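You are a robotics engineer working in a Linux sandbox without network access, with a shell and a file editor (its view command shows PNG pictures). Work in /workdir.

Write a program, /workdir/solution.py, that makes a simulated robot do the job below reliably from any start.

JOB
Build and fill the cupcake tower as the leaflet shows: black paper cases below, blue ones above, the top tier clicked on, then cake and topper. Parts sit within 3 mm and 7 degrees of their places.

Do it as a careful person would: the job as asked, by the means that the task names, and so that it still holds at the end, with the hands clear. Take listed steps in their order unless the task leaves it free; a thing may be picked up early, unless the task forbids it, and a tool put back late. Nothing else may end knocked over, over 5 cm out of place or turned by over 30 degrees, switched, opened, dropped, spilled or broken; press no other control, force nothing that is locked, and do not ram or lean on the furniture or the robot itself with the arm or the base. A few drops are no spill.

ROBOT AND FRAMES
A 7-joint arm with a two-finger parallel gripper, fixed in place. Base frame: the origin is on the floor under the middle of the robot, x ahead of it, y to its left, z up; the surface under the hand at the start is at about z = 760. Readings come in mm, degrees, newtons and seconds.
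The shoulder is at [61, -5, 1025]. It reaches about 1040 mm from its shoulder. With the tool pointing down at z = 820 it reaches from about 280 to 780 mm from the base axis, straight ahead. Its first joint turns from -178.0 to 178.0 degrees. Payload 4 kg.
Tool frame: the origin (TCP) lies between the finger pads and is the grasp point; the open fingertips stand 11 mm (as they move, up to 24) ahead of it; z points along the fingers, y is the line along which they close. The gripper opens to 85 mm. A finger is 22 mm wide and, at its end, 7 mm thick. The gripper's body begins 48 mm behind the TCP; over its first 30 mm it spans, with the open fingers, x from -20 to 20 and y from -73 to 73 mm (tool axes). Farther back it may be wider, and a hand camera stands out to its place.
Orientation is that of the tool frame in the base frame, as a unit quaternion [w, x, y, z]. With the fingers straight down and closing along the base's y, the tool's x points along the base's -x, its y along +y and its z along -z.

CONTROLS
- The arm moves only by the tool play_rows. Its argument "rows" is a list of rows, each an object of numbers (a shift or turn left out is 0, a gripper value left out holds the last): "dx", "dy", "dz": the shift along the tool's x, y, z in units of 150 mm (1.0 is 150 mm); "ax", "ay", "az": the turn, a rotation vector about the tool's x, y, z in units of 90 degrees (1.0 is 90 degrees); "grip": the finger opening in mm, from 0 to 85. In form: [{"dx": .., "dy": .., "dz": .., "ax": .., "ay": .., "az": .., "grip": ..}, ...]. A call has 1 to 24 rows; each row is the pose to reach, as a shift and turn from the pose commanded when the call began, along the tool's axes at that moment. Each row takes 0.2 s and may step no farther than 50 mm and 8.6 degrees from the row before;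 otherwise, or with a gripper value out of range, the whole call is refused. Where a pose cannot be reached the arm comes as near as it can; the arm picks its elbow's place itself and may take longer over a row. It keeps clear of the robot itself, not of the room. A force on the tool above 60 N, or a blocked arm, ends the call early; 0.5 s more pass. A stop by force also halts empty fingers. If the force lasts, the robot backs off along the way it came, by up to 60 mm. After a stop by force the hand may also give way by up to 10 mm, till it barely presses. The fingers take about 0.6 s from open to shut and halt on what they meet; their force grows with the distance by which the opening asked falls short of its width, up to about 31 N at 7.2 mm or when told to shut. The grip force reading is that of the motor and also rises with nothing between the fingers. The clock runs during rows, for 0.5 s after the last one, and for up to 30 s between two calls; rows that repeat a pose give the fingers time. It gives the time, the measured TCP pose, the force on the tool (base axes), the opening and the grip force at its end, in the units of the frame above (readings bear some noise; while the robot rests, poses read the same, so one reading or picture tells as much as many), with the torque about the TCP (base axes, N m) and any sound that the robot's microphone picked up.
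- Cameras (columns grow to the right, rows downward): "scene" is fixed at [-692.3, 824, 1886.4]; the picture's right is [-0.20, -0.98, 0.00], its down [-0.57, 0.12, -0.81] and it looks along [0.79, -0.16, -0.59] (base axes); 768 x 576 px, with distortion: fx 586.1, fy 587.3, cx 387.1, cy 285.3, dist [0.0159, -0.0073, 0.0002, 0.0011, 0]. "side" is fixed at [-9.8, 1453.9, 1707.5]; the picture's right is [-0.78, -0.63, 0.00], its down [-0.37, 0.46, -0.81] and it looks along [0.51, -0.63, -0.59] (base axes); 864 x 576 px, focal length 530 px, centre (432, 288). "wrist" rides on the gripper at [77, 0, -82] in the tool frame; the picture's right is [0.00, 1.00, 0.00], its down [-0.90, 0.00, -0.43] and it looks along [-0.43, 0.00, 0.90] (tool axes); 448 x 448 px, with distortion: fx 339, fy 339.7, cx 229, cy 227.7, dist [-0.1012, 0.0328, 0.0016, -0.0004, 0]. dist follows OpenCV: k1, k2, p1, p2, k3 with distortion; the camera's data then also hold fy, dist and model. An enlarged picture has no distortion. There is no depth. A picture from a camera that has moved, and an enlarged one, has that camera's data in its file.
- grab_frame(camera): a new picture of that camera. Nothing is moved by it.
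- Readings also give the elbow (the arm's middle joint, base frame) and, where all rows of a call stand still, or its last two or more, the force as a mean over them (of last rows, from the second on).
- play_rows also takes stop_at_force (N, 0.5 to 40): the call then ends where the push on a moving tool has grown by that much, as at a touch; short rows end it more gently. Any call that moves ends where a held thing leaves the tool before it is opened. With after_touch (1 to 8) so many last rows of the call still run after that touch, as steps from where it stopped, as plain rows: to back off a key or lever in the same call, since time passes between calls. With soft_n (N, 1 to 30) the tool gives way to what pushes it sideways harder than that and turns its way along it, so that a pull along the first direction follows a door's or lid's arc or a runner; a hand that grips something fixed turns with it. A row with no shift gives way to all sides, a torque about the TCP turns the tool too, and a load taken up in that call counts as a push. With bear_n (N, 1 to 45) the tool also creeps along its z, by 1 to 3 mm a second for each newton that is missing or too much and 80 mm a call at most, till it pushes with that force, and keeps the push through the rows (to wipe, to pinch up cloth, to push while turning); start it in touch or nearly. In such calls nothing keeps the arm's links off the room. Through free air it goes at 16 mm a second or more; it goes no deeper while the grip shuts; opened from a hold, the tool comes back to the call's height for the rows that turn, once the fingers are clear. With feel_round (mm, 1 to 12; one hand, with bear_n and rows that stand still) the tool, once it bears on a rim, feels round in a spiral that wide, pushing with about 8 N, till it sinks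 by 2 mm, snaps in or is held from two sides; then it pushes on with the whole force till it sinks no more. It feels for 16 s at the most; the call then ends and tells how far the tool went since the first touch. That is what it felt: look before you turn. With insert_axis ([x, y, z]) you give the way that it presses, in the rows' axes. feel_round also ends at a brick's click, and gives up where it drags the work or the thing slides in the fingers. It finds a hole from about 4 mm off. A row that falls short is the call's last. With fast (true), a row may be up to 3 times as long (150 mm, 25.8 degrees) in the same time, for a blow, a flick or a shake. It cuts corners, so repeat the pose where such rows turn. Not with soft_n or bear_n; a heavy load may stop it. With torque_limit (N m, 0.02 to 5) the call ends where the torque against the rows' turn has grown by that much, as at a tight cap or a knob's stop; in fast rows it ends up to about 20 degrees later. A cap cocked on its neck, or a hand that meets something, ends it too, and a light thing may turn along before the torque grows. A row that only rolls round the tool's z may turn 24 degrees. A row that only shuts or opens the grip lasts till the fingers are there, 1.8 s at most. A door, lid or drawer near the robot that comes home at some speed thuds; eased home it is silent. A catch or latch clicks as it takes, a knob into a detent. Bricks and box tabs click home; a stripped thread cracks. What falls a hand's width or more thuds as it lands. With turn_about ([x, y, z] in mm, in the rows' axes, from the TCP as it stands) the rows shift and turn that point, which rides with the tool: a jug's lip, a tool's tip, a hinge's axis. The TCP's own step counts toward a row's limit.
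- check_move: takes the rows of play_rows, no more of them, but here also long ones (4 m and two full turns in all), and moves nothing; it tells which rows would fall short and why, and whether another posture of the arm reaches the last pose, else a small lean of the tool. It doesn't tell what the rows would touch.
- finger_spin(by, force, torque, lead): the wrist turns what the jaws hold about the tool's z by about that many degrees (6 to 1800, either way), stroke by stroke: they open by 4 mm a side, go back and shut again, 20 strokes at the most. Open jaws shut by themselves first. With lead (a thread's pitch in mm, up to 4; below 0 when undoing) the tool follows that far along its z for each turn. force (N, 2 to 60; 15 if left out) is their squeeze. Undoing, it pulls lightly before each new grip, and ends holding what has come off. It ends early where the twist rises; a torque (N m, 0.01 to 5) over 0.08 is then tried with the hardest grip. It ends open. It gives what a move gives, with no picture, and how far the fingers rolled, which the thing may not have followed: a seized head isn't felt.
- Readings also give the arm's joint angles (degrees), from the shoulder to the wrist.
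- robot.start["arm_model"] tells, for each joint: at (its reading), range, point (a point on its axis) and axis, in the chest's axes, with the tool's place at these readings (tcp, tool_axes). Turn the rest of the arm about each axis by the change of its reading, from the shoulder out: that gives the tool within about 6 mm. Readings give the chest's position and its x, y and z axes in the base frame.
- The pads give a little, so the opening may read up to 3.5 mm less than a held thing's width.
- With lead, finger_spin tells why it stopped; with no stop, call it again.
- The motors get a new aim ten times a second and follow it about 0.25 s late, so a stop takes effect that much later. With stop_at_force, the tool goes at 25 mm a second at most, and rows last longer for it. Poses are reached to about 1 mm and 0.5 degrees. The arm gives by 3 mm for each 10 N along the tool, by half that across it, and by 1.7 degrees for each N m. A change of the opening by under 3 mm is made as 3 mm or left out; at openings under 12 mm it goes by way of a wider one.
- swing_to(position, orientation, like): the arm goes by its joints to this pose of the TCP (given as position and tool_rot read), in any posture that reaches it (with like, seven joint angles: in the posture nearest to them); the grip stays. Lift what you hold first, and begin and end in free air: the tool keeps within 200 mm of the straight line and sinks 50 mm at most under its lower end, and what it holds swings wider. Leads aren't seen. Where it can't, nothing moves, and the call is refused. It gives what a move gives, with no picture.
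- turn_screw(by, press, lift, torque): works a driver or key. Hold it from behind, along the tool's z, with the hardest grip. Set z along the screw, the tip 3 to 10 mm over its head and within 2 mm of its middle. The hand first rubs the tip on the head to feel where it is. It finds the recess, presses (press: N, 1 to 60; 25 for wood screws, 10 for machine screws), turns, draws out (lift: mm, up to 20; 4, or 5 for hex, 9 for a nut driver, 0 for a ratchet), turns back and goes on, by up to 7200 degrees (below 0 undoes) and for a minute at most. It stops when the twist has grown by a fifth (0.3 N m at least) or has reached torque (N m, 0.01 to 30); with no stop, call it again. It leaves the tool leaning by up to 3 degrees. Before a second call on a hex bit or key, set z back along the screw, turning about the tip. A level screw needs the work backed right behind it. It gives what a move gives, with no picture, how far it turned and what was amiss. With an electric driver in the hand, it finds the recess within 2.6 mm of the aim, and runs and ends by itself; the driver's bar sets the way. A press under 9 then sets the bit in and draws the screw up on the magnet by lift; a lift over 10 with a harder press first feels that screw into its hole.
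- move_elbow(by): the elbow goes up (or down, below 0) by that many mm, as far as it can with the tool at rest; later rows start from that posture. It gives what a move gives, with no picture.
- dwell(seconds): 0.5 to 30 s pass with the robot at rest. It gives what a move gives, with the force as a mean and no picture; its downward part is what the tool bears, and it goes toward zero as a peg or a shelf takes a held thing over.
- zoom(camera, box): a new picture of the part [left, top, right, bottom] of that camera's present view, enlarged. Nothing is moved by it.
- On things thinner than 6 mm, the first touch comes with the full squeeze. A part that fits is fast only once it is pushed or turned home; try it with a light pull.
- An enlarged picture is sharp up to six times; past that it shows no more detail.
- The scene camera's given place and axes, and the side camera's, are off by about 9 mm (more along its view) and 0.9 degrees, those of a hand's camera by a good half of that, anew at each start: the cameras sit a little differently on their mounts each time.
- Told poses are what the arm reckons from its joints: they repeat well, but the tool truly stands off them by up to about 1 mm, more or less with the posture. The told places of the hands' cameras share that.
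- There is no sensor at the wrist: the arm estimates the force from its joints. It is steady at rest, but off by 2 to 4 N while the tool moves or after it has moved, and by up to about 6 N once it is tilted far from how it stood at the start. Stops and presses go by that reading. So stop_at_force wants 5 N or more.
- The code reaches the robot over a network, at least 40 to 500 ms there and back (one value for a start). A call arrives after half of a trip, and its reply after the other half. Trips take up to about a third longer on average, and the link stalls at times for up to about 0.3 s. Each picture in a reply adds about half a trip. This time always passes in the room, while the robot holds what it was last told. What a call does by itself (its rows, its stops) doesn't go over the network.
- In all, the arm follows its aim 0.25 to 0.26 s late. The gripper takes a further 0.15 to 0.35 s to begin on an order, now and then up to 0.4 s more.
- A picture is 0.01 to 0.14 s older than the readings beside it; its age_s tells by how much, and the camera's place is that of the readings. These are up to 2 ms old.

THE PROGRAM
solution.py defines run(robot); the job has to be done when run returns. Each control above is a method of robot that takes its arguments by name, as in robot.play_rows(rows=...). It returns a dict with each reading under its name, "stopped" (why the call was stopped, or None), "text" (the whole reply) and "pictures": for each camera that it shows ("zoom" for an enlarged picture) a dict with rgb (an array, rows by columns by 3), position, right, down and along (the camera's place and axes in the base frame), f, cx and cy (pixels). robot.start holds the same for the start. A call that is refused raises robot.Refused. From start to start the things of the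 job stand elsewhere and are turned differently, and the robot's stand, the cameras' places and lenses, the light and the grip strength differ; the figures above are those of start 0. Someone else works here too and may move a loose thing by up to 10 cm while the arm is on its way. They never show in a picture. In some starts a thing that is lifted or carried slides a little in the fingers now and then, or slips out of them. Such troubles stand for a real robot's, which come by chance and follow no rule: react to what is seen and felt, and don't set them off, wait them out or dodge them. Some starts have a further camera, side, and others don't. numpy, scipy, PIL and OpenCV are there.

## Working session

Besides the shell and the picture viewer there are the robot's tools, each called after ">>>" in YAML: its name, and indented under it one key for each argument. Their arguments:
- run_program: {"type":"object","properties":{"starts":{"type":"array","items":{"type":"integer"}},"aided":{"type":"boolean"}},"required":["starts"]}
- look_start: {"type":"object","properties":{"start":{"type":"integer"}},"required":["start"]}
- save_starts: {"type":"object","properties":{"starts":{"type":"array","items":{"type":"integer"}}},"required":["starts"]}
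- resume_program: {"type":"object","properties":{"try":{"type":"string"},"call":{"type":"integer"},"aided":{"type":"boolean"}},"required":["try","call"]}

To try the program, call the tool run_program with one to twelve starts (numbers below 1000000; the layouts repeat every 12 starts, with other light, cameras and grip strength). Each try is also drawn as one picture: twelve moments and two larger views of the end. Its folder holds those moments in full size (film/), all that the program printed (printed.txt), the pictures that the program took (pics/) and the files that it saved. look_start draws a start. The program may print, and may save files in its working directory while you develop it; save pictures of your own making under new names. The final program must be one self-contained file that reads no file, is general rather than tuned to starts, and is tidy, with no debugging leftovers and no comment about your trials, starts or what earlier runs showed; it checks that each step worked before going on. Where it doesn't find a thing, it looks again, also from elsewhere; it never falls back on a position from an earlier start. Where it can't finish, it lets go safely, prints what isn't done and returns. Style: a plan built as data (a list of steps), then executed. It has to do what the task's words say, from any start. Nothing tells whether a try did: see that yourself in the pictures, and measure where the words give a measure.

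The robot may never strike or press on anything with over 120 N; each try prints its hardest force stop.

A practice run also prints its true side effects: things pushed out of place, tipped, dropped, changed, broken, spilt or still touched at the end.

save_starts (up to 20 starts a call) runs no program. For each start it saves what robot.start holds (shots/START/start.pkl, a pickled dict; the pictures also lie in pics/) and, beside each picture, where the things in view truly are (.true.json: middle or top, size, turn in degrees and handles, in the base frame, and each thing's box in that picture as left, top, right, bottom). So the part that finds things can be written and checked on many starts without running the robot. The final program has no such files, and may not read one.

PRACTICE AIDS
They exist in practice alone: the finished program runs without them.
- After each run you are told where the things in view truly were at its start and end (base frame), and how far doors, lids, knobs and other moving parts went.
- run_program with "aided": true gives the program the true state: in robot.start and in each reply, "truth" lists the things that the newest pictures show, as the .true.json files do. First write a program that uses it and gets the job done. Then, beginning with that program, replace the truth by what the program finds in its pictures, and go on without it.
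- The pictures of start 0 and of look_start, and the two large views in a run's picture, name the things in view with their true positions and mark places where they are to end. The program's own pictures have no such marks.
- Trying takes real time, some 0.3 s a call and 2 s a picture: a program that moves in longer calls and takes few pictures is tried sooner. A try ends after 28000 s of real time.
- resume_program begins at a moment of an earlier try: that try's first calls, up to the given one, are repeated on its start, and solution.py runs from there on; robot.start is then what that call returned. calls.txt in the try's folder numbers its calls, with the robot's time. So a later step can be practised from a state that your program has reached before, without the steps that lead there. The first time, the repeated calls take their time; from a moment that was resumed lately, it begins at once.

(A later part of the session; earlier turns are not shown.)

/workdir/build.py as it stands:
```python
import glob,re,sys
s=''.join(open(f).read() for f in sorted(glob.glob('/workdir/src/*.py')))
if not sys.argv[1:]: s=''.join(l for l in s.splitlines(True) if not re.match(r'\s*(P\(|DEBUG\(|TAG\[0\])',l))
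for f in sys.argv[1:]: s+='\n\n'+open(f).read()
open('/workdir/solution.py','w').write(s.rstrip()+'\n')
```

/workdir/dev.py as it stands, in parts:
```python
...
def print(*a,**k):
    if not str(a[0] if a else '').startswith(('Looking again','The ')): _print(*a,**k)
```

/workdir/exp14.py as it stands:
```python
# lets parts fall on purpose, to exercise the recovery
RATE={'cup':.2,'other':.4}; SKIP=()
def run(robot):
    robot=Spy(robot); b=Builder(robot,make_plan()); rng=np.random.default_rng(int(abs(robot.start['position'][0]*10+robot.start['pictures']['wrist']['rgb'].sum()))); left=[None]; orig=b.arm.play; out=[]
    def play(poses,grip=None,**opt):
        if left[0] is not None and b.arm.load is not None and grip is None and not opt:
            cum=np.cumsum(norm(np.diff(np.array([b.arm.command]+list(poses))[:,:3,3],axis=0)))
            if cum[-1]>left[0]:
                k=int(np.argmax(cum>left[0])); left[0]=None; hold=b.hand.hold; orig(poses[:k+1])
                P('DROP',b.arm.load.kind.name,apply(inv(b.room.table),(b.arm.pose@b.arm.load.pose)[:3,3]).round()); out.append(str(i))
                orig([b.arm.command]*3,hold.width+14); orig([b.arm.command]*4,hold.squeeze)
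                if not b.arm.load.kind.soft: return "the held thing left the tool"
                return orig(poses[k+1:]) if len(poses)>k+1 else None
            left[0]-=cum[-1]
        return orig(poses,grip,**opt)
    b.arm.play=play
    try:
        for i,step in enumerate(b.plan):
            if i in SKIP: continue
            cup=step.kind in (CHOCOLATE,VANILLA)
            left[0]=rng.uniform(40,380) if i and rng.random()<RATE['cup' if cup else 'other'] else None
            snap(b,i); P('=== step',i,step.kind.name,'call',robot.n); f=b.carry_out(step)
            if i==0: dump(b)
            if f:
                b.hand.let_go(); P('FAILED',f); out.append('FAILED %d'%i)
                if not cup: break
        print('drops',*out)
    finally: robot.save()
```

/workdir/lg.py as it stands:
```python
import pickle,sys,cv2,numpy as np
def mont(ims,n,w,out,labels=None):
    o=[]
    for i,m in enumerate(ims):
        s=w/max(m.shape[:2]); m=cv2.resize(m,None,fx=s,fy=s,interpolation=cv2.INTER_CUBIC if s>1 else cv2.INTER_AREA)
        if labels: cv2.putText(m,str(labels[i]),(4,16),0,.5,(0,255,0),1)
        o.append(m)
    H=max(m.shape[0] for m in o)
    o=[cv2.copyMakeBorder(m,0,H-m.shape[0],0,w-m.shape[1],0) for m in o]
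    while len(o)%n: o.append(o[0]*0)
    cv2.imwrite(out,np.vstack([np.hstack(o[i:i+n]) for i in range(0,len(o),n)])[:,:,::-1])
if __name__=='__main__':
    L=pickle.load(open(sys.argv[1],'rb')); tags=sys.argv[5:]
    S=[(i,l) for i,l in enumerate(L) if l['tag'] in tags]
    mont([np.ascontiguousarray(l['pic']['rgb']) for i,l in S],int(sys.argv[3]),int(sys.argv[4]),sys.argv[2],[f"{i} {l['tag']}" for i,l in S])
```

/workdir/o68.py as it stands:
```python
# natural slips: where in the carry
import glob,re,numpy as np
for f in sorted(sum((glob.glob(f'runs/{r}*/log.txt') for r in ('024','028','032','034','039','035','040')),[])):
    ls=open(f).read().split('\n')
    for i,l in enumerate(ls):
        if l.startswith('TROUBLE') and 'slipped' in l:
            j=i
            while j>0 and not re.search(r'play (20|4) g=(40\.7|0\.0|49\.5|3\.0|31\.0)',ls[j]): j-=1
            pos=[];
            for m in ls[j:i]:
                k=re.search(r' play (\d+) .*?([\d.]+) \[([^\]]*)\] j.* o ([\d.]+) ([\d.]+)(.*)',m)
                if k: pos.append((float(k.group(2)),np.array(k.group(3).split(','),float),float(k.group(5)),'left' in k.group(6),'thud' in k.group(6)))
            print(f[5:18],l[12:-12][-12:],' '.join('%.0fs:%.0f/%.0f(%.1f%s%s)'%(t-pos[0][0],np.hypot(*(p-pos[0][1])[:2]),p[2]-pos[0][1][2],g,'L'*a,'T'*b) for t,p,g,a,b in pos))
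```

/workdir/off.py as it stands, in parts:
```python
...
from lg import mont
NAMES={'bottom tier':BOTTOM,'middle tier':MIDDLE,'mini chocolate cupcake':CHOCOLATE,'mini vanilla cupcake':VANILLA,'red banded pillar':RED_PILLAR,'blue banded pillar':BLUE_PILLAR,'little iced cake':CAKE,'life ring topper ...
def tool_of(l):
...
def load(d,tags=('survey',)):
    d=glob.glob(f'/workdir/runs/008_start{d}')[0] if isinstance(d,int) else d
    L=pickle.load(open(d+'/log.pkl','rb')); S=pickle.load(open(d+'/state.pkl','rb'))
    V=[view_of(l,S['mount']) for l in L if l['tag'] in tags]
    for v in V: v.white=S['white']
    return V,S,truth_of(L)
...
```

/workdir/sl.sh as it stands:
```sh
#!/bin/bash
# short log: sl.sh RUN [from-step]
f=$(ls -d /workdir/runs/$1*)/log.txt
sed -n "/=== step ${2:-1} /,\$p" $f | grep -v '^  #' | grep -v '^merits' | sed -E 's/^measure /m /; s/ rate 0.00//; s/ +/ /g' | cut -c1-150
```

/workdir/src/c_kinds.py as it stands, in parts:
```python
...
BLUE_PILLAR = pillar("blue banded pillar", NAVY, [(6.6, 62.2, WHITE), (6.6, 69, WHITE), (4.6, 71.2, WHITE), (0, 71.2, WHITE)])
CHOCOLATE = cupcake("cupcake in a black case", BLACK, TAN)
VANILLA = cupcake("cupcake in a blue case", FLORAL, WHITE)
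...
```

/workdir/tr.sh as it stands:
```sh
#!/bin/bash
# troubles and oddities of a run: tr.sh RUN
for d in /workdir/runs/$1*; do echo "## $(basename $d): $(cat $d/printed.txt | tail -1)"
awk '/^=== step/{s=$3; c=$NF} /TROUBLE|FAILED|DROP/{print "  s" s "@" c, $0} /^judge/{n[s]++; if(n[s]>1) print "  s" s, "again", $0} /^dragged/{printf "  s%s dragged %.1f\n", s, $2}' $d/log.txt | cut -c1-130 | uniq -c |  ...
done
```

```bash
cd /workdir; ./sl.sh 044_start72 9 | grep -v '^twist' | sed -E 's/([0-9]\.[0-9])[0-9]+/\1/g; s/anded pillar/P/; s/ d \[.*met/ met/' | head -32 | cut -c1-100; echo; ./sl.sh 044_start77 9 | grep -v '^twist' | sed -E 's/([0-9]\.[0-9])[0-9]+/\1/g; s/anded pillar/P/; s/ d \[.*met/ met/' | head -24 | cut -c1-100; cat o44.py; cat > o69.py <<'EOF'
from off import *
d=glob.glob(f'runs/{sys.argv[1]}*')[0]; L=pickle.load(open(d+'/log.pkl','rb')); last=None
for i,e in enumerate(L):
    for t in e['truth'] or []:
        if sys.argv[2] in t['name']:
            s=(tuple(np.round(np.array(t['centre'])/6)),round(t['tilt']/6))
            if s!=last: print(i,e['tag'],t['centre'],'tilt',t['tilt'],end=' | ')
            last=s
print()
EOF
for r in 72 77 75; do python3 o69.py 044_start$r 'blue band' | cut -c1-700; done; for r in 74 76 81; do python3 o69.py 044_start$r 'middle' | cut -c1-400; done
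```

```text
=== step 9 blue bP call 205
m P [410.8 277. 760.4] y-0.0 t0.1 met 1.0 rate 0.9
DROP blue bP [ 25. -194. 159.]
TROUBLE the blue bP has slipped
m middle tier [426. 472.3 858.2] y49.4 t0.1 met 0.8 rate 0.9
m P [425.1 472. 880.8] y-42.7 t1.9 met 0.1 rate 0.1
m P [425.8 472.3 892.5] y-42.7 t1.3 met 0.3 rate 0.1
survey 8 8 0
m P [469.2 343. 761. ] y0.0 t1.2 met 0.8 rate 0.8
load P [ 1.4 0.4 61.4] y149.9 t178.9 met 0.7
slide 0.0 0.7
load P [ 1.4 0.4 61.4] y149.9 t178.9 met 0.7
load P [ 1.5 0.4 61.6] y150.0 t178.6 met 0.7
m middle tier [425.7 472.4 858.2] y49.4 t0.2 met 0.8 rate 0.8
short 14.1
load P [ 2.2 0. 62.3] y149.8 t178.5 met 0.8
m middle tier [425.9 472.5 858.3] y44.2 t0.1 met 0.8 rate 0.8
short 13.1
load P [ 1.5 0.7 62.1] y149.9 t178.7 met 0.7
slide 0.5 0.7
load P [ 1.5 0.7 62.1] y149.9 t178.7 met 0.7
load P [ 1.5 0.8 62.4] y150.1 t178.5 met 0.7
m middle tier [425.6 472.6 858.2] y49.5 t0.2 met 0.8 rate 0.8
short 13.4
load P [ 2.3 0.5 62.3] y149.9 t178.4 met 0.8
m middle tier [426.2 472.2 858.2] y43.6 t0.1 met 0.9 rate 0.8
short 13.4
TROUBLE the blue bP doesn't go in
load P [ 1.4 1.5 61.5] y149.9 t178.6 met 0.7
slide -0.5 0.7
load P [ 1.4 1.4 61.4] y149.9 t178.6 met 0.7
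load P [ 1.3 1.5 61.9] y150.1 t178.3 met 0.7

=== step 9 blue bP call 302
m P [627. 171.7 769.7] y-0.0 t0.1 met 0.9 rate 0.8
DROP blue bP [ 130. -148. 160.]
TROUBLE the blue bP has slipped
m middle tier [387.1 458.9 858.5] y129.4 t0.2 met 0.8 rate 0.9
m P [385. 459.6 881.6] y-50.8 t2.1 met 0.0 rate 0.1
m P [392.7 462.2 887.7] y-50.9 t5.8 met 0.2 rate 0.1
survey 8 7 1
survey 8 8 0
m P [455.7 372.1 760.3] y-0.0 t0.0 met 0.3 rate 0.2
m P [458.2 373.3 760.8] y-0.0 t1.7 met 0.1 rate 0.6
m P [461. 377.2 756.3] y-0.2 t7.9 met 0.3 rate 0.7
TROUBLE the blue bP is no longer where it was
m middle tier [387.1 458.6 858.7] y129.4 t0.3 met 0.8 rate 0.9
m P [385.5 458.5 882. ] y-50.8 t1.8 met 0.0 rate 0.1
m P [390.6 456.2 891.1] y-50.8 t3.2 met 0.0 rate 0.1
survey 8 7 0
survey 8 7 1
m P [459.2 367.2 760.3] y-0.0 t0.5 met 0.1 rate 0.2
m P [460.2 368. 760.2] y-0.0 t2.6 met 0.1 rate 0.7
m P [461.3 364.7 760.7] y0.1 t4.6 met 0.1 rate 0.7
TROUBLE the blue bP is no longer where it was
m middle tier [386.7 458.6 858.5] y129.4 t0.3 met 0.8 rate 0.9
m P [385.6 458.9 881.5] y-50.8 t1.6 met 0.0 rate 0.1
from off import *
L,S,V=opened(sys.argv[1]); ims=[]; key=sys.argv[2]
for i in map(int,sys.argv[3:]):
    ims.append(L[i]['pic']['rgb']); print(i,L[i]['tag'],[(t['centre'],t.get('tilt'),t.get('yaw')) for t in L[i]['truth'] or [] if key in t['name']][:3])
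mont(ims,3,400,'v/a.png')
0 cal [409.0, 278.0, 795.0] tilt 0 | 60 recover [466.0, 345.0, 795.0] tilt 180 | 73 load [425.0, 475.0, 953.0] tilt 179 | 75 load [425.0, 473.0, 948.0] tilt 180 | 81 load [425.0, 473.0, 929.0] tilt 180 | 82 recover [467.0, 344.0, 795.0] tilt 180 | 97 load [425.0, 472.0, 954.0] tilt 179 | 99 load [424.0, 473.0, 948.0] tilt 179 | 101 load [423.0, 473.0, 949.0] tilt 179 | 103 load [424.0, 472.0, 949.0] tilt 179 | 105 load [425.0, 473.0, 929.0] tilt 179 | 106 recover [467.0, 345.0, 795.0] tilt 180 | 119 load [424.0, 473.0, 946.0] tilt 180 | 127 load [424.0, 473.0, 929.0] tilt 179 | 128 recover [466.0, 345.0, 795.0] tilt 180 | 141 load [424.0, 473.0, 945.0] tilt 180 | 145 load [424.0, 471.0, 949.
0 cal [627.0, 172.0, 804.0] tilt 0 | 87 recover [466.0, 362.0, 796.0] tilt 46 | 
0 cal [448.0, 221.0, 804.0] tilt 0 | 82 recover [410.0, 363.0, 778.0] tilt 87 | 
0 cal [685.0, 220.0, 787.0] tilt 0 | 112 recover [603.0, 303.0, 818.0] tilt 26 | 
0 cal [631.0, 269.0, 787.0] tilt 0 | 156 recover [537.0, 373.0, 835.0] tilt 56 | 178 hover [550.0, 346.0, 824.0] tilt 30 | 
0 cal [601.0, 235.0, 787.0] tilt 0 | 89 recover [521.0, 309.0, 816.0] tilt 23 | 
```

```bash
cd /workdir && sed -e "s/RATE={'cup':.2,'other':.4}/RATE={'cup':.3,'other':.85}/" -e 's/rng.uniform(40,380)/rng.uniform(25,170)/' -e 's/if not cup: break/if i in (1,8,9,14,15): break/' exp14.py > exp17.py && grep -n "RATE\|break" exp17.py | head -5 && python3 build.py dev.py exp17.py
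```

```text
2:RATE={'cup':.3,'other':.85}; SKIP=()
21:            left[0]=rng.uniform(25,170) if i and rng.random()<RATE['cup' if cup else 'other'] else None
26:                if i in (1,8,9,14,15): break
```

>>> run_program:
  starts: [82,83,84,85,86,87,88,89]
  aided: true

```text
start 82: the program ran to its end; ended at 2552 s after 1159 calls; force stops 0; side effects: none; picture: runs/045_start82/film.png
truly, at the start (base frame, mm): bottom tier middle [507.0, 418.0, 784.0], turned -49.0 degrees; mini chocolate cupcake middle [178.0, 728.0, 793.0], turned 6.0 degrees; mini chocolate cupcake middle [326.0, 634.0, 793.0], turned -40.0 degrees; mini chocolate cupcake middle [218.0, 628.0, 793.0], turned -73.0 degrees; mini chocolate cupcake middle [362.0, 518.0, 793.0], turned -106.0 degrees; mini chocolate cupcake middle [152.0, 585.0, 793.0], turned -166.0 degrees; mini chocolate cupcake middle [210.0, 505.0, 793.0], turned 73.0 degrees; mini vanilla cupcake middle [269.0, 684.0, 793.0], turned -65.0 degrees; mini vanilla cupcake middle [36.0, 664.0, 781.0], turned 55.0 degrees; mini vanilla cupcake middle [275.0, 577.0, 793.0], turned -61.0 degrees; mini vanilla cupcake middle [297.0, 456.0, 793.0], turned -72.0 degrees; red banded pillar middle [543.0, 197.0, 806.0], turned -45.0 degrees; blue banded pillar middle [593.0, 115.0, 804.0], turned 135.0 degrees; middle tier middle [662.0, 253.0, 787.0], turned -45.0 degrees; little iced cake middle [655.0, 78.0, 791.0], turned -147.0 degrees; life ring topper middle [714.0, 41.0, 804.0], turned -45.0 degrees
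truly, at the end (base frame, mm): bottom tier middle [534.0, 407.0, 784.0], turned -49.0 degrees; mini chocolate cupcake middle [511.0, 336.0, 807.0], turned -49.0 degrees; mini chocolate cupcake middle [461.0, 393.0, 807.0], turned -50.0 degrees; mini chocolate cupcake middle [484.0, 464.0, 807.0], turned -50.0 degrees; mini chocolate cupcake middle [585.0, 350.0, 807.0], turned -49.0 degrees; mini chocolate cupcake middle [609.0, 421.0, 807.0], turned -50.0 degrees; mini chocolate cupcake middle [559.0, 480.0, 807.0], turned -50.0 degrees; mini vanilla cupcake middle [534.0, 355.0, 887.0], turned -48.0 degrees; mini vanilla cupcake middle [59.0, 691.0, 780.0], turned -168.0 degrees; mini vanilla cupcake middle [536.0, 460.0, 887.0], turned -47.0 degrees; mini vanilla cupcake middle [482.0, 409.0, 887.0], turned -47.0 degrees; red banded pillar middle [534.0, 407.0, 833.0], turned -47.0 degrees; blue banded pillar middle [535.0, 407.0, 917.0], turned -135.0 degrees; middle tier middle [535.0, 407.0, 876.0], turned -47.0 degrees; little iced cake middle [535.0, 407.0, 986.0], turned 161.0 degrees; life ring topper middle [533.0, 407.0, 1023.0], turned -48.0 degrees
drops 1 4 7 9 10 12 13 FAILED 13 14 15

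start 83: the program ran to its end; ended at 3621 s after 1350 calls; force stops 0; side effects: tower cupcake5 on the floor; picture: runs/045_start83/film.png
truly, at the start (base frame, mm): bottom tier middle [492.0, 429.0, 784.0], turned -43.0 degrees; mini chocolate cupcake middle [228.0, 750.0, 793.0], turned -80.0 degrees; mini chocolate cupcake middle [335.0, 642.0, 793.0], turned -43.0 degrees; mini chocolate cupcake middle [228.0, 642.0, 793.0], turned -76.0 degrees; mini chocolate cupcake middle [165.0, 565.0, 793.0], turned 39.0 degrees; mini chocolate cupcake middle [100.0, 602.0, 793.0], turned 114.0 degrees; mini chocolate cupcake middle [224.0, 479.0, 793.0], turned 30.0 degrees; mini vanilla cupcake middle [298.0, 448.0, 793.0], turned -50.0 degrees; mini vanilla cupcake middle [174.0, 696.0, 793.0], turned -31.0 degrees; mini vanilla cupcake middle [281.0, 588.0, 793.0], turned -64.0 degrees; mini vanilla cupcake middle [337.0, 519.0, 793.0], turned 171.0 degrees; red banded pillar middle [461.0, 260.0, 776.0], turned -132.0 degrees; blue banded pillar middle [577.0, 120.0, 804.0], turned 175.0 degrees; middle tier middle [652.0, 254.0, 787.0], turned -43.0 degrees; little iced cake middle [676.0, 114.0, 791.0], turned -43.0 degrees; life ring topper middle [712.0, 45.0, 804.0], turned -43.0 degrees
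truly, at the end (base frame, mm): bottom tier middle [492.0, 429.0, 784.0], turned -43.0 degrees; mini chocolate cupcake middle [420.0, 406.0, 807.0], turned -42.0 degrees; mini chocolate cupcake middle [436.0, 481.0, 807.0], turned -43.0 degrees; mini chocolate cupcake middle [508.0, 503.0, 807.0], turned -42.0 degrees; mini chocolate cupcake middle [547.0, 376.0, 807.0], turned -43.0 degrees; mini chocolate cupcake middle [565.0, 452.0, 807.0], turned -42.0 degrees; mini chocolate cupcake middle [144.0, 346.0, 21.0], turned -61.0 degrees; mini vanilla cupcake middle [490.0, 480.0, 887.0], turned -43.0 degrees; mini vanilla cupcake middle [496.0, 377.0, 887.0], turned -42.0 degrees; mini vanilla cupcake middle [545.0, 431.0, 887.0], turned -41.0 degrees; mini vanilla cupcake middle [441.0, 426.0, 887.0], turned -42.0 degrees; red banded pillar middle [492.0, 428.0, 833.0], turned -132.0 degrees; blue banded pillar middle [493.0, 428.0, 917.0], turned 48.0 degrees; middle tier middle [493.0, 428.0, 876.0], turned -132.0 degrees; little iced cake middle [493.0, 428.0, 986.0], turned -25.0 degrees; life ring topper middle [492.0, 429.0, 1023.0], turned -42.0 degrees
drops 2 4 5 FAILED 7 8 9 12 14 15

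start 84: the program ran to its end; ended at 1817 s after 767 calls; force stops 0; side effects: none; picture: runs/045_start84/film.png
truly, at the start (base frame, mm): bottom tier middle [424.0, 473.0, 784.0], turned -43.0 degrees; mini chocolate cupcake middle [163.0, 811.0, 793.0], turned -79.0 degrees; mini chocolate cupcake middle [272.0, 705.0, 793.0], turned -42.0 degrees; mini chocolate cupcake middle [119.0, 661.0, 793.0], turned -17.0 degrees; mini chocolate cupcake middle [297.0, 603.0, 793.0], turned 36.0 degrees; mini chocolate cupcake middle [26.0, 704.0, 793.0], turned 47.0 degrees; mini chocolate cupcake middle [166.0, 596.0, 793.0], turned -34.0 degrees; mini vanilla cupcake middle [217.0, 758.0, 793.0], turned -67.0 degrees; mini vanilla cupcake middle [110.0, 756.0, 793.0], turned -30.0 degrees; mini vanilla cupcake middle [219.0, 650.0, 793.0], turned -63.0 degrees; mini vanilla cupcake middle [196.0, 523.0, 793.0], turned 65.0 degrees; red banded pillar middle [537.0, 206.0, 806.0], turned 37.0 degrees; blue banded pillar middle [409.0, 278.0, 795.0], turned 32.0 degrees; middle tier middle [605.0, 307.0, 787.0], turned -46.0 degrees; little iced cake middle [583.0, 139.0, 791.0], turned 9.0 degrees; life ring topper middle [654.0, 94.0, 804.0], turned -46.0 degrees
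truly, at the end (base frame, mm): bottom tier middle [424.0, 473.0, 784.0], turned -43.0 degrees; mini chocolate cupcake middle [407.0, 399.0, 807.0], turned -42.0 degrees; mini chocolate cupcake middle [351.0, 451.0, 807.0], turned -43.0 degrees; mini chocolate cupcake middle [479.0, 423.0, 807.0], turned -43.0 degrees; mini chocolate cupcake middle [497.0, 496.0, 807.0], turned -42.0 degrees; mini chocolate cupcake middle [368.0, 524.0, 807.0], turned -42.0 degrees; mini chocolate cupcake middle [441.0, 548.0, 807.0], turned -43.0 degrees; mini vanilla cupcake middle [477.0, 474.0, 887.0], turned -45.0 degrees; mini vanilla cupcake middle [427.0, 422.0, 887.0], turned -44.0 degrees; mini vanilla cupcake middle [373.0, 472.0, 887.0], turned -43.0 degrees; mini vanilla cupcake middle [423.0, 525.0, 887.0], turned -43.0 degrees; red banded pillar middle [424.0, 473.0, 833.0], turned 138.0 degrees; blue banded pillar middle [425.0, 473.0, 917.0], turned -44.0 degrees; middle tier middle [424.0, 473.0, 876.0], turned -43.0 degrees; little iced cake middle [425.0, 473.0, 986.0], turned 13.0 degrees; life ring topper middle [424.0, 471.0, 1023.0], turned 136.0 degrees
drops 3 5 8 9 14 16

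start 85: the program ran to its end; ended at 1490 s after 707 calls; force stops 0; side effects: none; picture: runs/045_start85/film.png
truly, at the start (base frame, mm): bottom tier middle [438.0, 496.0, 784.0], turned -46.0 degrees; mini chocolate cupcake middle [314.0, 622.0, 793.0], turned -50.0 degrees; mini chocolate cupcake middle [271.0, 695.0, 793.0], turned -48.0 degrees; mini chocolate cupcake middle [164.0, 703.0, 793.0], turned -81.0 degrees; mini chocolate cupcake middle [262.0, 588.0, 793.0], turned -44.0 degrees; mini chocolate cupcake middle [52.0, 690.0, 793.0], turned 85.0 degrees; mini chocolate cupcake middle [113.0, 616.0, 793.0], turned 156.0 degrees; mini vanilla cupcake middle [222.0, 753.0, 793.0], turned -73.0 degrees; mini vanilla cupcake middle [136.0, 819.0, 793.0], turned -89.0 degrees; mini vanilla cupcake middle [213.0, 645.0, 793.0], turned -69.0 degrees; mini vanilla cupcake middle [208.0, 501.0, 793.0], turned 170.0 degrees; red banded pillar middle [456.0, 244.0, 806.0], turned 88.0 degrees; blue banded pillar middle [525.0, 205.0, 804.0], turned -43.0 degrees; middle tier middle [595.0, 310.0, 787.0], turned -43.0 degrees; little iced cake middle [570.0, 129.0, 791.0], turned 106.0 degrees; life ring topper middle [655.0, 100.0, 804.0], turned -43.0 degrees
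truly, at the end (base frame, mm): bottom tier middle [438.0, 496.0, 784.0], turned -46.0 degrees; mini chocolate cupcake middle [459.0, 570.0, 807.0], turned -45.0 degrees; mini chocolate cupcake middle [418.0, 424.0, 807.0], turned -46.0 degrees; mini chocolate cupcake middle [364.0, 477.0, 807.0], turned -46.0 degrees; mini chocolate cupcake middle [512.0, 515.0, 807.0], turned -47.0 degrees; mini chocolate cupcake middle [385.0, 550.0, 807.0], turned -46.0 degrees; mini chocolate cupcake middle [492.0, 442.0, 807.0], turned -46.0 degrees; mini vanilla cupcake middle [438.0, 445.0, 887.0], turned -46.0 degrees; mini vanilla cupcake middle [491.0, 496.0, 887.0], turned -45.0 degrees; mini vanilla cupcake middle [388.0, 499.0, 887.0], turned -47.0 degrees; mini vanilla cupcake middle [440.0, 548.0, 887.0], turned -46.0 degrees; red banded pillar middle [438.0, 497.0, 833.0], turned 43.0 degrees; blue banded pillar middle [439.0, 497.0, 917.0], turned 43.0 degrees; middle tier middle [439.0, 497.0, 876.0], turned -47.0 degrees; little iced cake middle [440.0, 496.0, 986.0], turned 107.0 degrees; life ring topper middle [438.0, 495.0, 1023.0], turned 134.0 degrees
drops 1 3 7 9 16

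start 86: the program ran to its end; ended at 2840 s after 1230 calls; force stops 0; side effects: tower topper on the floor; picture: runs/045_start86/film.png
truly, at the start (base frame, mm): bottom tier middle [492.0, 411.0, 784.0], turned -43.0 degrees; mini chocolate cupcake middle [177.0, 581.0, 793.0], turned -140.0 degrees; mini chocolate cupcake middle [329.0, 623.0, 793.0], turned 144.0 degrees; mini chocolate cupcake middle [228.0, 642.0, 793.0], turned -76.0 degrees; mini chocolate cupcake middle [369.0, 539.0, 793.0], turned 13.0 degrees; mini chocolate cupcake middle [76.0, 629.0, 793.0], turned 81.0 degrees; mini chocolate cupcake middle [228.0, 535.0, 793.0], turned -35.0 degrees; mini vanilla cupcake middle [281.0, 696.0, 793.0], turned -68.0 degrees; mini vanilla cupcake middle [146.0, 788.0, 781.0], turned 88.0 degrees; mini vanilla cupcake middle [124.0, 701.0, 793.0], turned -157.0 degrees; mini vanilla cupcake middle [323.0, 470.0, 793.0], turned -29.0 degrees; red banded pillar middle [541.0, 192.0, 806.0], turned 51.0 degrees; blue banded pillar middle [605.0, 122.0, 804.0], turned -48.0 degrees; middle tier middle [685.0, 220.0, 787.0], turned -48.0 degrees; little iced cake middle [695.0, 77.0, 791.0], turned -48.0 degrees; life ring topper middle [724.0, 5.0, 804.0], turned -48.0 degrees
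truly, at the end (base frame, mm): bottom tier middle [492.0, 411.0, 784.0], turned -43.0 degrees; mini chocolate cupcake middle [475.0, 338.0, 807.0], turned -44.0 degrees; mini chocolate cupcake middle [548.0, 360.0, 807.0], turned -44.0 degrees; mini chocolate cupcake middle [510.0, 485.0, 807.0], turned -43.0 degrees; mini chocolate cupcake middle [419.0, 390.0, 807.0], turned -44.0 degrees; mini chocolate cupcake middle [437.0, 463.0, 807.0], turned -44.0 degrees; mini chocolate cupcake middle [565.0, 434.0, 807.0], turned -44.0 degrees; mini vanilla cupcake middle [494.0, 361.0, 887.0], turned -42.0 degrees; mini vanilla cupcake middle [546.0, 412.0, 887.0], turned -42.0 degrees; mini vanilla cupcake middle [442.0, 411.0, 887.0], turned -42.0 degrees; mini vanilla cupcake middle [492.0, 463.0, 887.0], turned -43.0 degrees; red banded pillar middle [493.0, 411.0, 833.0], turned -43.0 degrees; blue banded pillar middle [493.0, 411.0, 917.0], turned -131.0 degrees; middle tier middle [493.0, 411.0, 876.0], turned 46.0 degrees; little iced cake middle [494.0, 412.0, 986.0], turned -49.0 degrees; life ring topper middle [457.0, 105.0, 4.0], turned -166.0 degrees
drops 1 2 8 9 10 12 13 14 15 16 FAILED 16

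start 87: the program ran to its end; ended at 2275 s after 932 calls; force stops 0; side effects: none; picture: runs/045_start87/film.png
truly, at the start (base frame, mm): bottom tier middle [366.0, 477.0, 784.0], turned -44.0 degrees; mini chocolate cupcake middle [100.0, 807.0, 793.0], turned -84.0 degrees; mini chocolate cupcake middle [198.0, 692.0, 793.0], turned -47.0 degrees; mini chocolate cupcake middle [28.0, 654.0, 793.0], turned 17.0 degrees; mini chocolate cupcake middle [190.0, 585.0, 793.0], turned -43.0 degrees; mini chocolate cupcake middle [-53.0, 787.0, 781.0], turned -138.0 degrees; mini chocolate cupcake middle [83.0, 593.0, 793.0], turned -39.0 degrees; mini vanilla cupcake middle [149.0, 749.0, 793.0], turned -72.0 degrees; mini vanilla cupcake middle [70.0, 727.0, 793.0], turned -153.0 degrees; mini vanilla cupcake middle [141.0, 642.0, 793.0], turned -68.0 degrees; mini vanilla cupcake middle [157.0, 508.0, 793.0], turned -52.0 degrees; red banded pillar middle [406.0, 250.0, 806.0], turned 46.0 degrees; blue banded pillar middle [448.0, 222.0, 804.0], turned -45.0 degrees; middle tier middle [521.0, 323.0, 787.0], turned -45.0 degrees; little iced cake middle [475.0, 132.0, 788.0], turned 95.0 degrees; life ring topper middle [573.0, 111.0, 804.0], turned -45.0 degrees
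truly, at the end (base frame, mm): bottom tier middle [366.0, 477.0, 784.0], turned -44.0 degrees; mini chocolate cupcake middle [293.0, 456.0, 807.0], turned -41.0 degrees; mini chocolate cupcake middle [312.0, 530.0, 807.0], turned -42.0 degrees; mini chocolate cupcake middle [439.0, 498.0, 807.0], turned -43.0 degrees; mini chocolate cupcake middle [421.0, 425.0, 807.0], turned -45.0 degrees; mini chocolate cupcake middle [348.0, 403.0, 807.0], turned -45.0 degrees; mini chocolate cupcake middle [385.0, 551.0, 807.0], turned -44.0 degrees; mini vanilla cupcake middle [367.0, 427.0, 887.0], turned -44.0 degrees; mini vanilla cupcake middle [315.0, 478.0, 887.0], turned -43.0 degrees; mini vanilla cupcake middle [367.0, 529.0, 887.0], turned -45.0 degrees; mini vanilla cupcake middle [418.0, 478.0, 887.0], turned -43.0 degrees; red banded pillar middle [366.0, 477.0, 833.0], turned -44.0 degrees; blue banded pillar middle [367.0, 478.0, 917.0], turned -137.0 degrees; middle tier middle [367.0, 478.0, 876.0], turned -44.0 degrees; little iced cake middle [367.0, 477.0, 986.0], turned 48.0 degrees; life ring topper middle [368.0, 476.0, 1023.0], turned -43.0 degrees
drops 1 3 5 6 9 10 14 15

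start 88: the program ran to its end; ended at 2676 s after 1097 calls; force stops 0; side effects: none; picture: runs/045_start88/film.png
truly, at the start (base frame, mm): bottom tier middle [463.0, 449.0, 784.0], turned -46.0 degrees; mini chocolate cupcake middle [180.0, 664.0, 793.0], turned -127.0 degrees; mini chocolate cupcake middle [296.0, 666.0, 793.0], turned -44.0 degrees; mini chocolate cupcake middle [196.0, 526.0, 793.0], turned -66.0 degrees; mini chocolate cupcake middle [341.0, 593.0, 793.0], turned 49.0 degrees; mini chocolate cupcake middle [39.0, 670.0, 793.0], turned -10.0 degrees; mini chocolate cupcake middle [127.0, 620.0, 793.0], turned -139.0 degrees; mini vanilla cupcake middle [243.0, 721.0, 793.0], turned -69.0 degrees; mini vanilla cupcake middle [136.0, 723.0, 793.0], turned -32.0 degrees; mini vanilla cupcake middle [272.0, 563.0, 793.0], turned -15.0 degrees; mini vanilla cupcake middle [280.0, 438.0, 781.0], turned 38.0 degrees; red banded pillar middle [486.0, 231.0, 806.0], turned -179.0 degrees; blue banded pillar middle [542.0, 194.0, 804.0], turned -36.0 degrees; middle tier middle [631.0, 269.0, 787.0], turned -43.0 degrees; little iced cake middle [608.0, 87.0, 791.0], turned -23.0 degrees; life ring topper middle [691.0, 59.0, 804.0], turned -43.0 degrees
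truly, at the end (base frame, mm): bottom tier middle [463.0, 449.0, 784.0], turned -46.0 degrees; mini chocolate cupcake middle [389.0, 431.0, 807.0], turned -46.0 degrees; mini chocolate cupcake middle [441.0, 376.0, 807.0], turned -47.0 degrees; mini chocolate cupcake middle [485.0, 522.0, 807.0], turned -47.0 degrees; mini chocolate cupcake middle [537.0, 467.0, 807.0], turned -46.0 degrees; mini chocolate cupcake middle [515.0, 393.0, 807.0], turned -45.0 degrees; mini chocolate cupcake middle [410.0, 504.0, 807.0], turned -47.0 degrees; mini vanilla cupcake middle [465.0, 398.0, 887.0], turned -42.0 degrees; mini vanilla cupcake middle [410.0, 446.0, 887.0], turned -42.0 degrees; mini vanilla cupcake middle [460.0, 500.0, 887.0], turned -43.0 degrees; mini vanilla cupcake middle [515.0, 451.0, 887.0], turned -43.0 degrees; red banded pillar middle [463.0, 448.0, 833.0], turned -136.0 degrees; blue banded pillar middle [463.0, 448.0, 917.0], turned -130.0 degrees; middle tier middle [463.0, 448.0, 876.0], turned -43.0 degrees; little iced cake middle [463.0, 449.0, 986.0], turned -16.0 degrees; life ring topper middle [462.0, 448.0, 1023.0], turned -43.0 degrees
drops 1 3 8 9 11 12 13 15 16

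start 89: the program ran to its end; ended at 2273 s after 877 calls; force stops 0; side effects: none; picture: runs/045_start89/film.png
truly, at the start (base frame, mm): bottom tier middle [388.0, 460.0, 784.0], turned -51.0 degrees; mini chocolate cupcake middle [-22.0, 694.0, 793.0], turned -89.0 degrees; mini chocolate cupcake middle [205.0, 669.0, 793.0], turned -44.0 degrees; mini chocolate cupcake middle [79.0, 642.0, 793.0], turned 56.0 degrees; mini chocolate cupcake middle [199.0, 551.0, 793.0], turned -178.0 degrees; mini chocolate cupcake middle [46.0, 729.0, 793.0], turned -61.0 degrees; mini chocolate cupcake middle [95.0, 564.0, 793.0], turned -36.0 degrees; mini vanilla cupcake middle [152.0, 724.0, 793.0], turned -69.0 degrees; mini vanilla cupcake middle [21.0, 599.0, 793.0], turned 67.0 degrees; mini vanilla cupcake middle [150.0, 616.0, 793.0], turned -65.0 degrees; mini vanilla cupcake middle [142.0, 498.0, 793.0], turned 70.0 degrees; red banded pillar middle [493.0, 157.0, 806.0], turned 129.0 degrees; blue banded pillar middle [627.0, 172.0, 804.0], turned -100.0 degrees; middle tier middle [553.0, 279.0, 787.0], turned -45.0 degrees; little iced cake middle [412.0, 227.0, 791.0], turned 49.0 degrees; life ring topper middle [605.0, 67.0, 804.0], turned -45.0 degrees
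truly, at the end (base frame, mm): bottom tier middle [388.0, 460.0, 784.0], turned -51.0 degrees; mini chocolate cupcake middle [339.0, 519.0, 807.0], turned -51.0 degrees; mini chocolate cupcake middle [415.0, 531.0, 807.0], turned -51.0 degrees; mini chocolate cupcake middle [436.0, 402.0, 807.0], turned -50.0 degrees; mini chocolate cupcake middle [462.0, 473.0, 807.0], turned -51.0 degrees; mini chocolate cupcake middle [360.0, 390.0, 807.0], turned -49.0 degrees; mini chocolate cupcake middle [313.0, 449.0, 807.0], turned -52.0 degrees; mini vanilla cupcake middle [394.0, 513.0, 887.0], turned -51.0 degrees; mini vanilla cupcake middle [383.0, 410.0, 887.0], turned -50.0 degrees; mini vanilla cupcake middle [337.0, 466.0, 887.0], turned -50.0 degrees; mini vanilla cupcake middle [440.0, 456.0, 887.0], turned -52.0 degrees; red banded pillar middle [388.0, 460.0, 833.0], turned -140.0 degrees; blue banded pillar middle [388.0, 460.0, 917.0], turned -52.0 degrees; middle tier middle [388.0, 460.0, 876.0], turned 39.0 degrees; little iced cake middle [412.0, 227.0, 791.0], turned 49.0 degrees; life ring topper middle [604.0, 67.0, 804.0], turned -45.0 degrees
drops 4 5 8 10 12 14 FAILED 14
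```

```bash
cd /workdir; ./tr.sh 045 | grep -vE 'dragged|has slipped' | sed -E 's/TROUBLE the //; s/cupcake in a //; s/ banded//; s/ +/ /g; s/DROP [a-z ]*/D/; s/@[0-9]+//; s/\. / /g; s/is no longer where it was/GONE/' | cut -c1-60 | awk '/^##/{printf "\n%s:", $2; next}{printf " |%s", $0}' | cut -c1-520; echo; python3 o69.py 045_start82 'bottom' | cut -c1-500;  python3 o69.py 045_start86 'topper' | cut -c1-900
```

```text
045_start82:: |s1 D[ 137 -228 90.] |s1 red pillar didn't stay in its place |s4 D[-230 -92 91.] |s7 D[-458 -144 75.] |s9 D[ 267 -285 160.] |s10 D[-184 -250 151.] |s12 D[-363 -110 112.] |s13 blue case can't be reached |s13 D[-494 -252 77.] |s13 blue case can't be reached |s13 blue case can't be reached |s13 FAILED the blue case can't be reached |s14 D[ 392 -128 91.] |s15 D[ 337 -267 94.]
045_start83:: |s2 D[-253 -288 123.] |s4 D[-348 -163 90.] |s5 D[-254 -101 91.] |6 s7 TROUBLE no black case is to be seen |s7 FAILED no black case is to be seen |s8 D[ 188 -144 134.] |s9 D[ 250 -293 54.] |s12 D[-202 -180 113.] |s14 D[ 402 -164 127.] |s15 D[ 325 -227 75.]
045_start84:: |s3 D[-136 -133 90.] |s5 D[-396 -251 91.] |s8 D[ 242 -140 57.] |s9 D[ 124 -298 85.] |s14 D[ 398 -155 73.] |s16 D[ 476 -270 90.] |s16 again judge [-1 -1.3 -0.4] turn 1.5
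045_start85:: |s1 D[ 164 -291 90.] |s3 D[-434 -258 54.] |s7 D[-283 -100 76.] |s9 D[ 226 -262 159.] |s16 D[ 407 -255 73.] |s16 again judge [-1.6 -0.8 0.4] turn 3.5
045_start86:: |s1 D[ 163 -256 90.] |s2 D[-287 -247 141.] |s8 D[ 260 -145 134.] |s9 D[ 272 -269 106.] |s10 D[-173 -223 151.] |s12 D[-359 -103 131.] |s13 D[-499 -124 78.] |s14 D[ 410 -132 73.] |s15 D[ 368 -238 133.] |s16 D[ 439 -269 90.] |5 s16 TROUBLE no topper is to be seen |s16 FAILED no topper is to be seen
045_start87:: |s1 D[ 117 -227 90.] |s3 D[-373 -249 140.] |s4 black case GONE |s5 D[-239 -110 90.] |s6 D[-430 -90 37.] |s9 D[ 229 -263 107.] |s10 D[-178 -263 94.] |s14 D[ 416 -113 73.] |s15 D[ 311 -303 74.]
045_start88:: |s1 D[ 165 -278 73.] |s3 D[-361 -256 54.] |s8 D[ 203 -148 135.] |s9 D[ 231 -266 142.] |s11 D[-413 -194 170.] |s12 D[-358 -99 57.] |s12 TROUBLE row 1 steps farther than a row can; nothing move |s13 D[-154 -272 109.] |s13 blue case can't be reached |s15 D[ 354 -295 114.] |s16 D[ 432 -254 55.]
045_start89:: |s4 D[-296 -117 54.] |s5 D[-269 -246 90.] |s8 D[ 191 -143 135.] |s10 D[-220 -281 113.] |s12 D[-219 -280 170.] |s14 D[ 450 -132 123.]

0 cal [507.0, 418.0, 784.0] tilt 0 | 33 hover [534.0, 407.0, 784.0] tilt 0 | 
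0 cal [724.0, 5.0, 804.0] tilt 3 | 249 load [723.0, 5.0, 804.0] tilt 3 | 272 recover [457.0, 105.0, 4.0] tilt 90 | 
```

```bash
cd /workdir && ls && wc -l src/* && cat sl.sh tr.sh && ./sl.sh 045_start89 14 | head -60
```

```text
build.py
cal006s.pkl
cup.pkl
cup2.pkl
dev.py
e1.py
e2.py
e3.py
e4.py
e5.py
e6.py
ed.py
exp1.py
exp10.py
exp11.py
exp12.py
exp13.py
exp14.py
exp15.py
exp16.py
exp17.py
exp2.py
exp3.py
exp4.py
exp5.py
exp6.py
exp7.py
exp8.py
exp9.py
explib.py
fake.py
fake1.py
final_v1.py
lg.py
lint.py
m0.npy
m2.py
measure.py
mont.py
o1.py
o10.py
o11.py
o12.py
o13.py
o14.py
o15.py
o16.py
o17.py
o18.py
o2.py
o20.py
o21.py
o22.py
o23.py
o24.py
o25.py
o26.py
o27.py
o28.py
o29.py
o3.py
o30.py
o31.py
o32.py
o33.py
o34.py
o35.py
o36.py
o37.py
o38.py
o39.py
o4.out
o4.py
o40.py
o41.py
o42.py
o43.py
o44.py
o45.py
o46.py
o47.py
o48.py
o49.py
o5.py
o50.py
o51.py
o52.py
o53.py
o54.py
o55.py
o56.py
o57.py
o6.py
o60.py
o61.py
o62.py
o63.py
o64.py
o65.py
o66.out
o66.py
o67.py
o68.py
o69.py
o7.py
o8.py
o9.py
off.py
pics
raw.sh
resume.py
runs
shots
sl.sh
solution.py
src
src_bak1
src_bak2
src_bak3
src_bak4
src_bak5
src_bak6
start0
tr.sh
v
vid.py
  110 src/a_geom.py
   76 src/b_shape.py
  132 src/c_kinds.py
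  184 src/d_view.py
   90 src/e_fit.py
  153 src/f_find.py
  234 src/g_arm.py
  198 src/h_eyes.py
  576 src/i_build.py
 1753 total
#!/bin/bash
# short log: sl.sh RUN [from-step]
f=$(ls -d /workdir/runs/$1*)/log.txt
sed -n "/=== step ${2:-1} /,\$p" $f | grep -v '^  #' | grep -v '^merits' | sed -E 's/^measure /m /; s/ rate 0.00//; s/ +/ /g' | cut -c1-150
#!/bin/bash
# troubles and oddities of a run: tr.sh RUN
for d in /workdir/runs/$1*; do echo "## $(basename $d): $(cat $d/printed.txt | tail -1)"
awk '/^=== step/{s=$3; c=$NF} /TROUBLE|FAILED|DROP/{print "  s" s "@" c, $0} /^judge/{n[s]++; if(n[s]>1) print "  s" s, "again", $0} /^dragged/{printf "  s%s dragged %.1f\n", s, $2}' $d/log.txt | cut -c1-130 | uniq -c | sed -E 's/^ +1 //; s/^ +//'
done
=== step 14 top tier call 628
m top tier [726. 138.3 768.2] y3.2 t26.8 d [0.1 0.3 0.4] [ 0.8 -0.1 -0.3] met 0.99 rate 1.00
m top tier [726.1 138.4 768.2] y3.2 t26.8 d [ 0.1 0.1 -0. ] [ 0. -0. -0.] met 1.00 rate 1.01
TROUBLE the top tier has slipped
m middle tier [387.5 460.7 858. ] y128.3 t0.2 d [-0.2 -0. 0. ] [ 0. 0.1 -0.3] met 0.90 rate 0.27
m top tier [387.9 464.6 943.8] y-50.4 t1.1 d [ 0.4 3.9 -0.3] [ 0.9 -0.6 -0. ] met 0.20 rate 0.28
m top tier [388.1 466.2 945.1] y-50.4 t1.2 d [0.6 5.5 1. ] [ 0.9 -0.8 -0. ] met 0.16 rate 0.31
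survey 3 3 0
m top tier [740.2 132.6 760. ] y0.0 t0.1 d [ 1.5 -0.3 0.1] [0.1 0.1 0. ] met 1.00 rate 1.00
DROP top tier [ 450. -132. 123.]
TROUBLE the top tier has slipped
m middle tier [387.4 460.7 857.9] y124.9 t0.3 d [-0.1 0. -0.1] [ 0.1 0. -3.4] met 0.88 rate 0.24
m top tier [388.4 463.9 944.3] y-50.4 t2.0 d [1. 3.1 0.4] [ 1.1 -1.7 -0. ] met 0.19 rate 0.29
m top tier [388. 466.3 945.2] y-50.4 t1.1 d [0.6 5.6 1.2] [ 0.5 -1. -0. ] met 0.21 rate 0.31
survey 3 3 0
m top tier [778.7 69.8 769.1] y-45.0 t28.1 d [-1.6 1.3 -0. ] [1.8 2.7 0.3] met 0.84 rate 0.99
m top tier [779.2 69.9 769.1] y-45.0 t28.1 d [ 0.4 0.2 -0.1] [ 0. -0. -0.] met 1.00 rate 0.97
TROUBLE the top tier has slipped
m middle tier [387.7 460.9 858.1] y128.2 t0.3 d [0.3 0.1 0.1] [ 0. -0. 3.3] met 0.90 rate 0.26
m top tier [388.4 463.6 943.7] y-50.4 t1.6 d [ 0.7 2.8 -0.3] [-0.7 -1.4 -0. ] met 0.23 rate 0.26
m top tier [388.6 465.5 945.9] y-50.4 t2.4 d [0.9 4.6 1.8] [ 0.3 -2.4 -0. ] met 0.20 rate 0.31
survey 3 3 0
m top tier [778.2 69.6 769.1] y-44.9 t28.2 d [ 0.2 -0.8 0.5] [-0.5 -0.3 0. ] met 0.84 rate 0.99
m top tier [778.2 69.6 769.1] y-44.9 t28.2 d [0. 0. 0.] [-0. -0. 0.] met nan rate 1.00
TROUBLE the top tier has slipped
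m middle tier [387.6 460.9 858.2] y128.1 t0.4 d [-0.1 0.1 0.1] [ 0. -0. -0.] met 0.86 rate 0.24
m top tier [388.1 465.3 943.9] y-50.4 t1.9 d [ 0.5 4.4 -0.3] [ 1.2 -1.5 -0. ] met 0.22 rate 0.30
m top tier [387.6 465.6 944.9] y-50.4 t2.2 d [0. 4.7 0.7] [-2. 0.8 0. ] met 0.24 rate 0.29
survey 3 3 0
m top tier [778.4 70. 769.2] y-44.9 t28.3 d [-0.7 0.3 0.8] [0.7 1.1 0.2] met 0.85 rate 0.99
m top tier [778.7 69.9 769. ] y-44.9 t28.3 d [ 0.3 -0.1 -0.1] [-0. -0. -0.] met 1.00 rate 0.95
TROUBLE the top tier has slipped
m middle tier [387.5 460.9 857.9] y128.3 t0.4 d [-0.1 0. -0.3] [0.1 0. 0.1] met 0.88 rate 0.26
m top tier [388. 464.1 943.8] y-50.4 t1.2 d [ 0.5 3.2 -0.1] [ 0. -1.2 -0. ] met 0.20 rate 0.27
m top tier [388.5 466. 946.1] y-50.4 t3.8 d [0.9 5.1 2.2] [ 1.7 -3.4 -0. ] met 0.19 rate 0.31
survey 3 3 0
m top tier [778.4 69.7 769. ] y-44.9 t28.2 d [-0. -0.5 0.6] [0.2 0.4 0.1] met 0.85 rate 0.99
m top tier [778.4 69.7 769. ] y-44.9 t28.2 d [ 0. -0. -0.] [-0. 0. -0.] met nan rate 0.96
TROUBLE the top tier has slipped
FAILED the top tier has slipped
```

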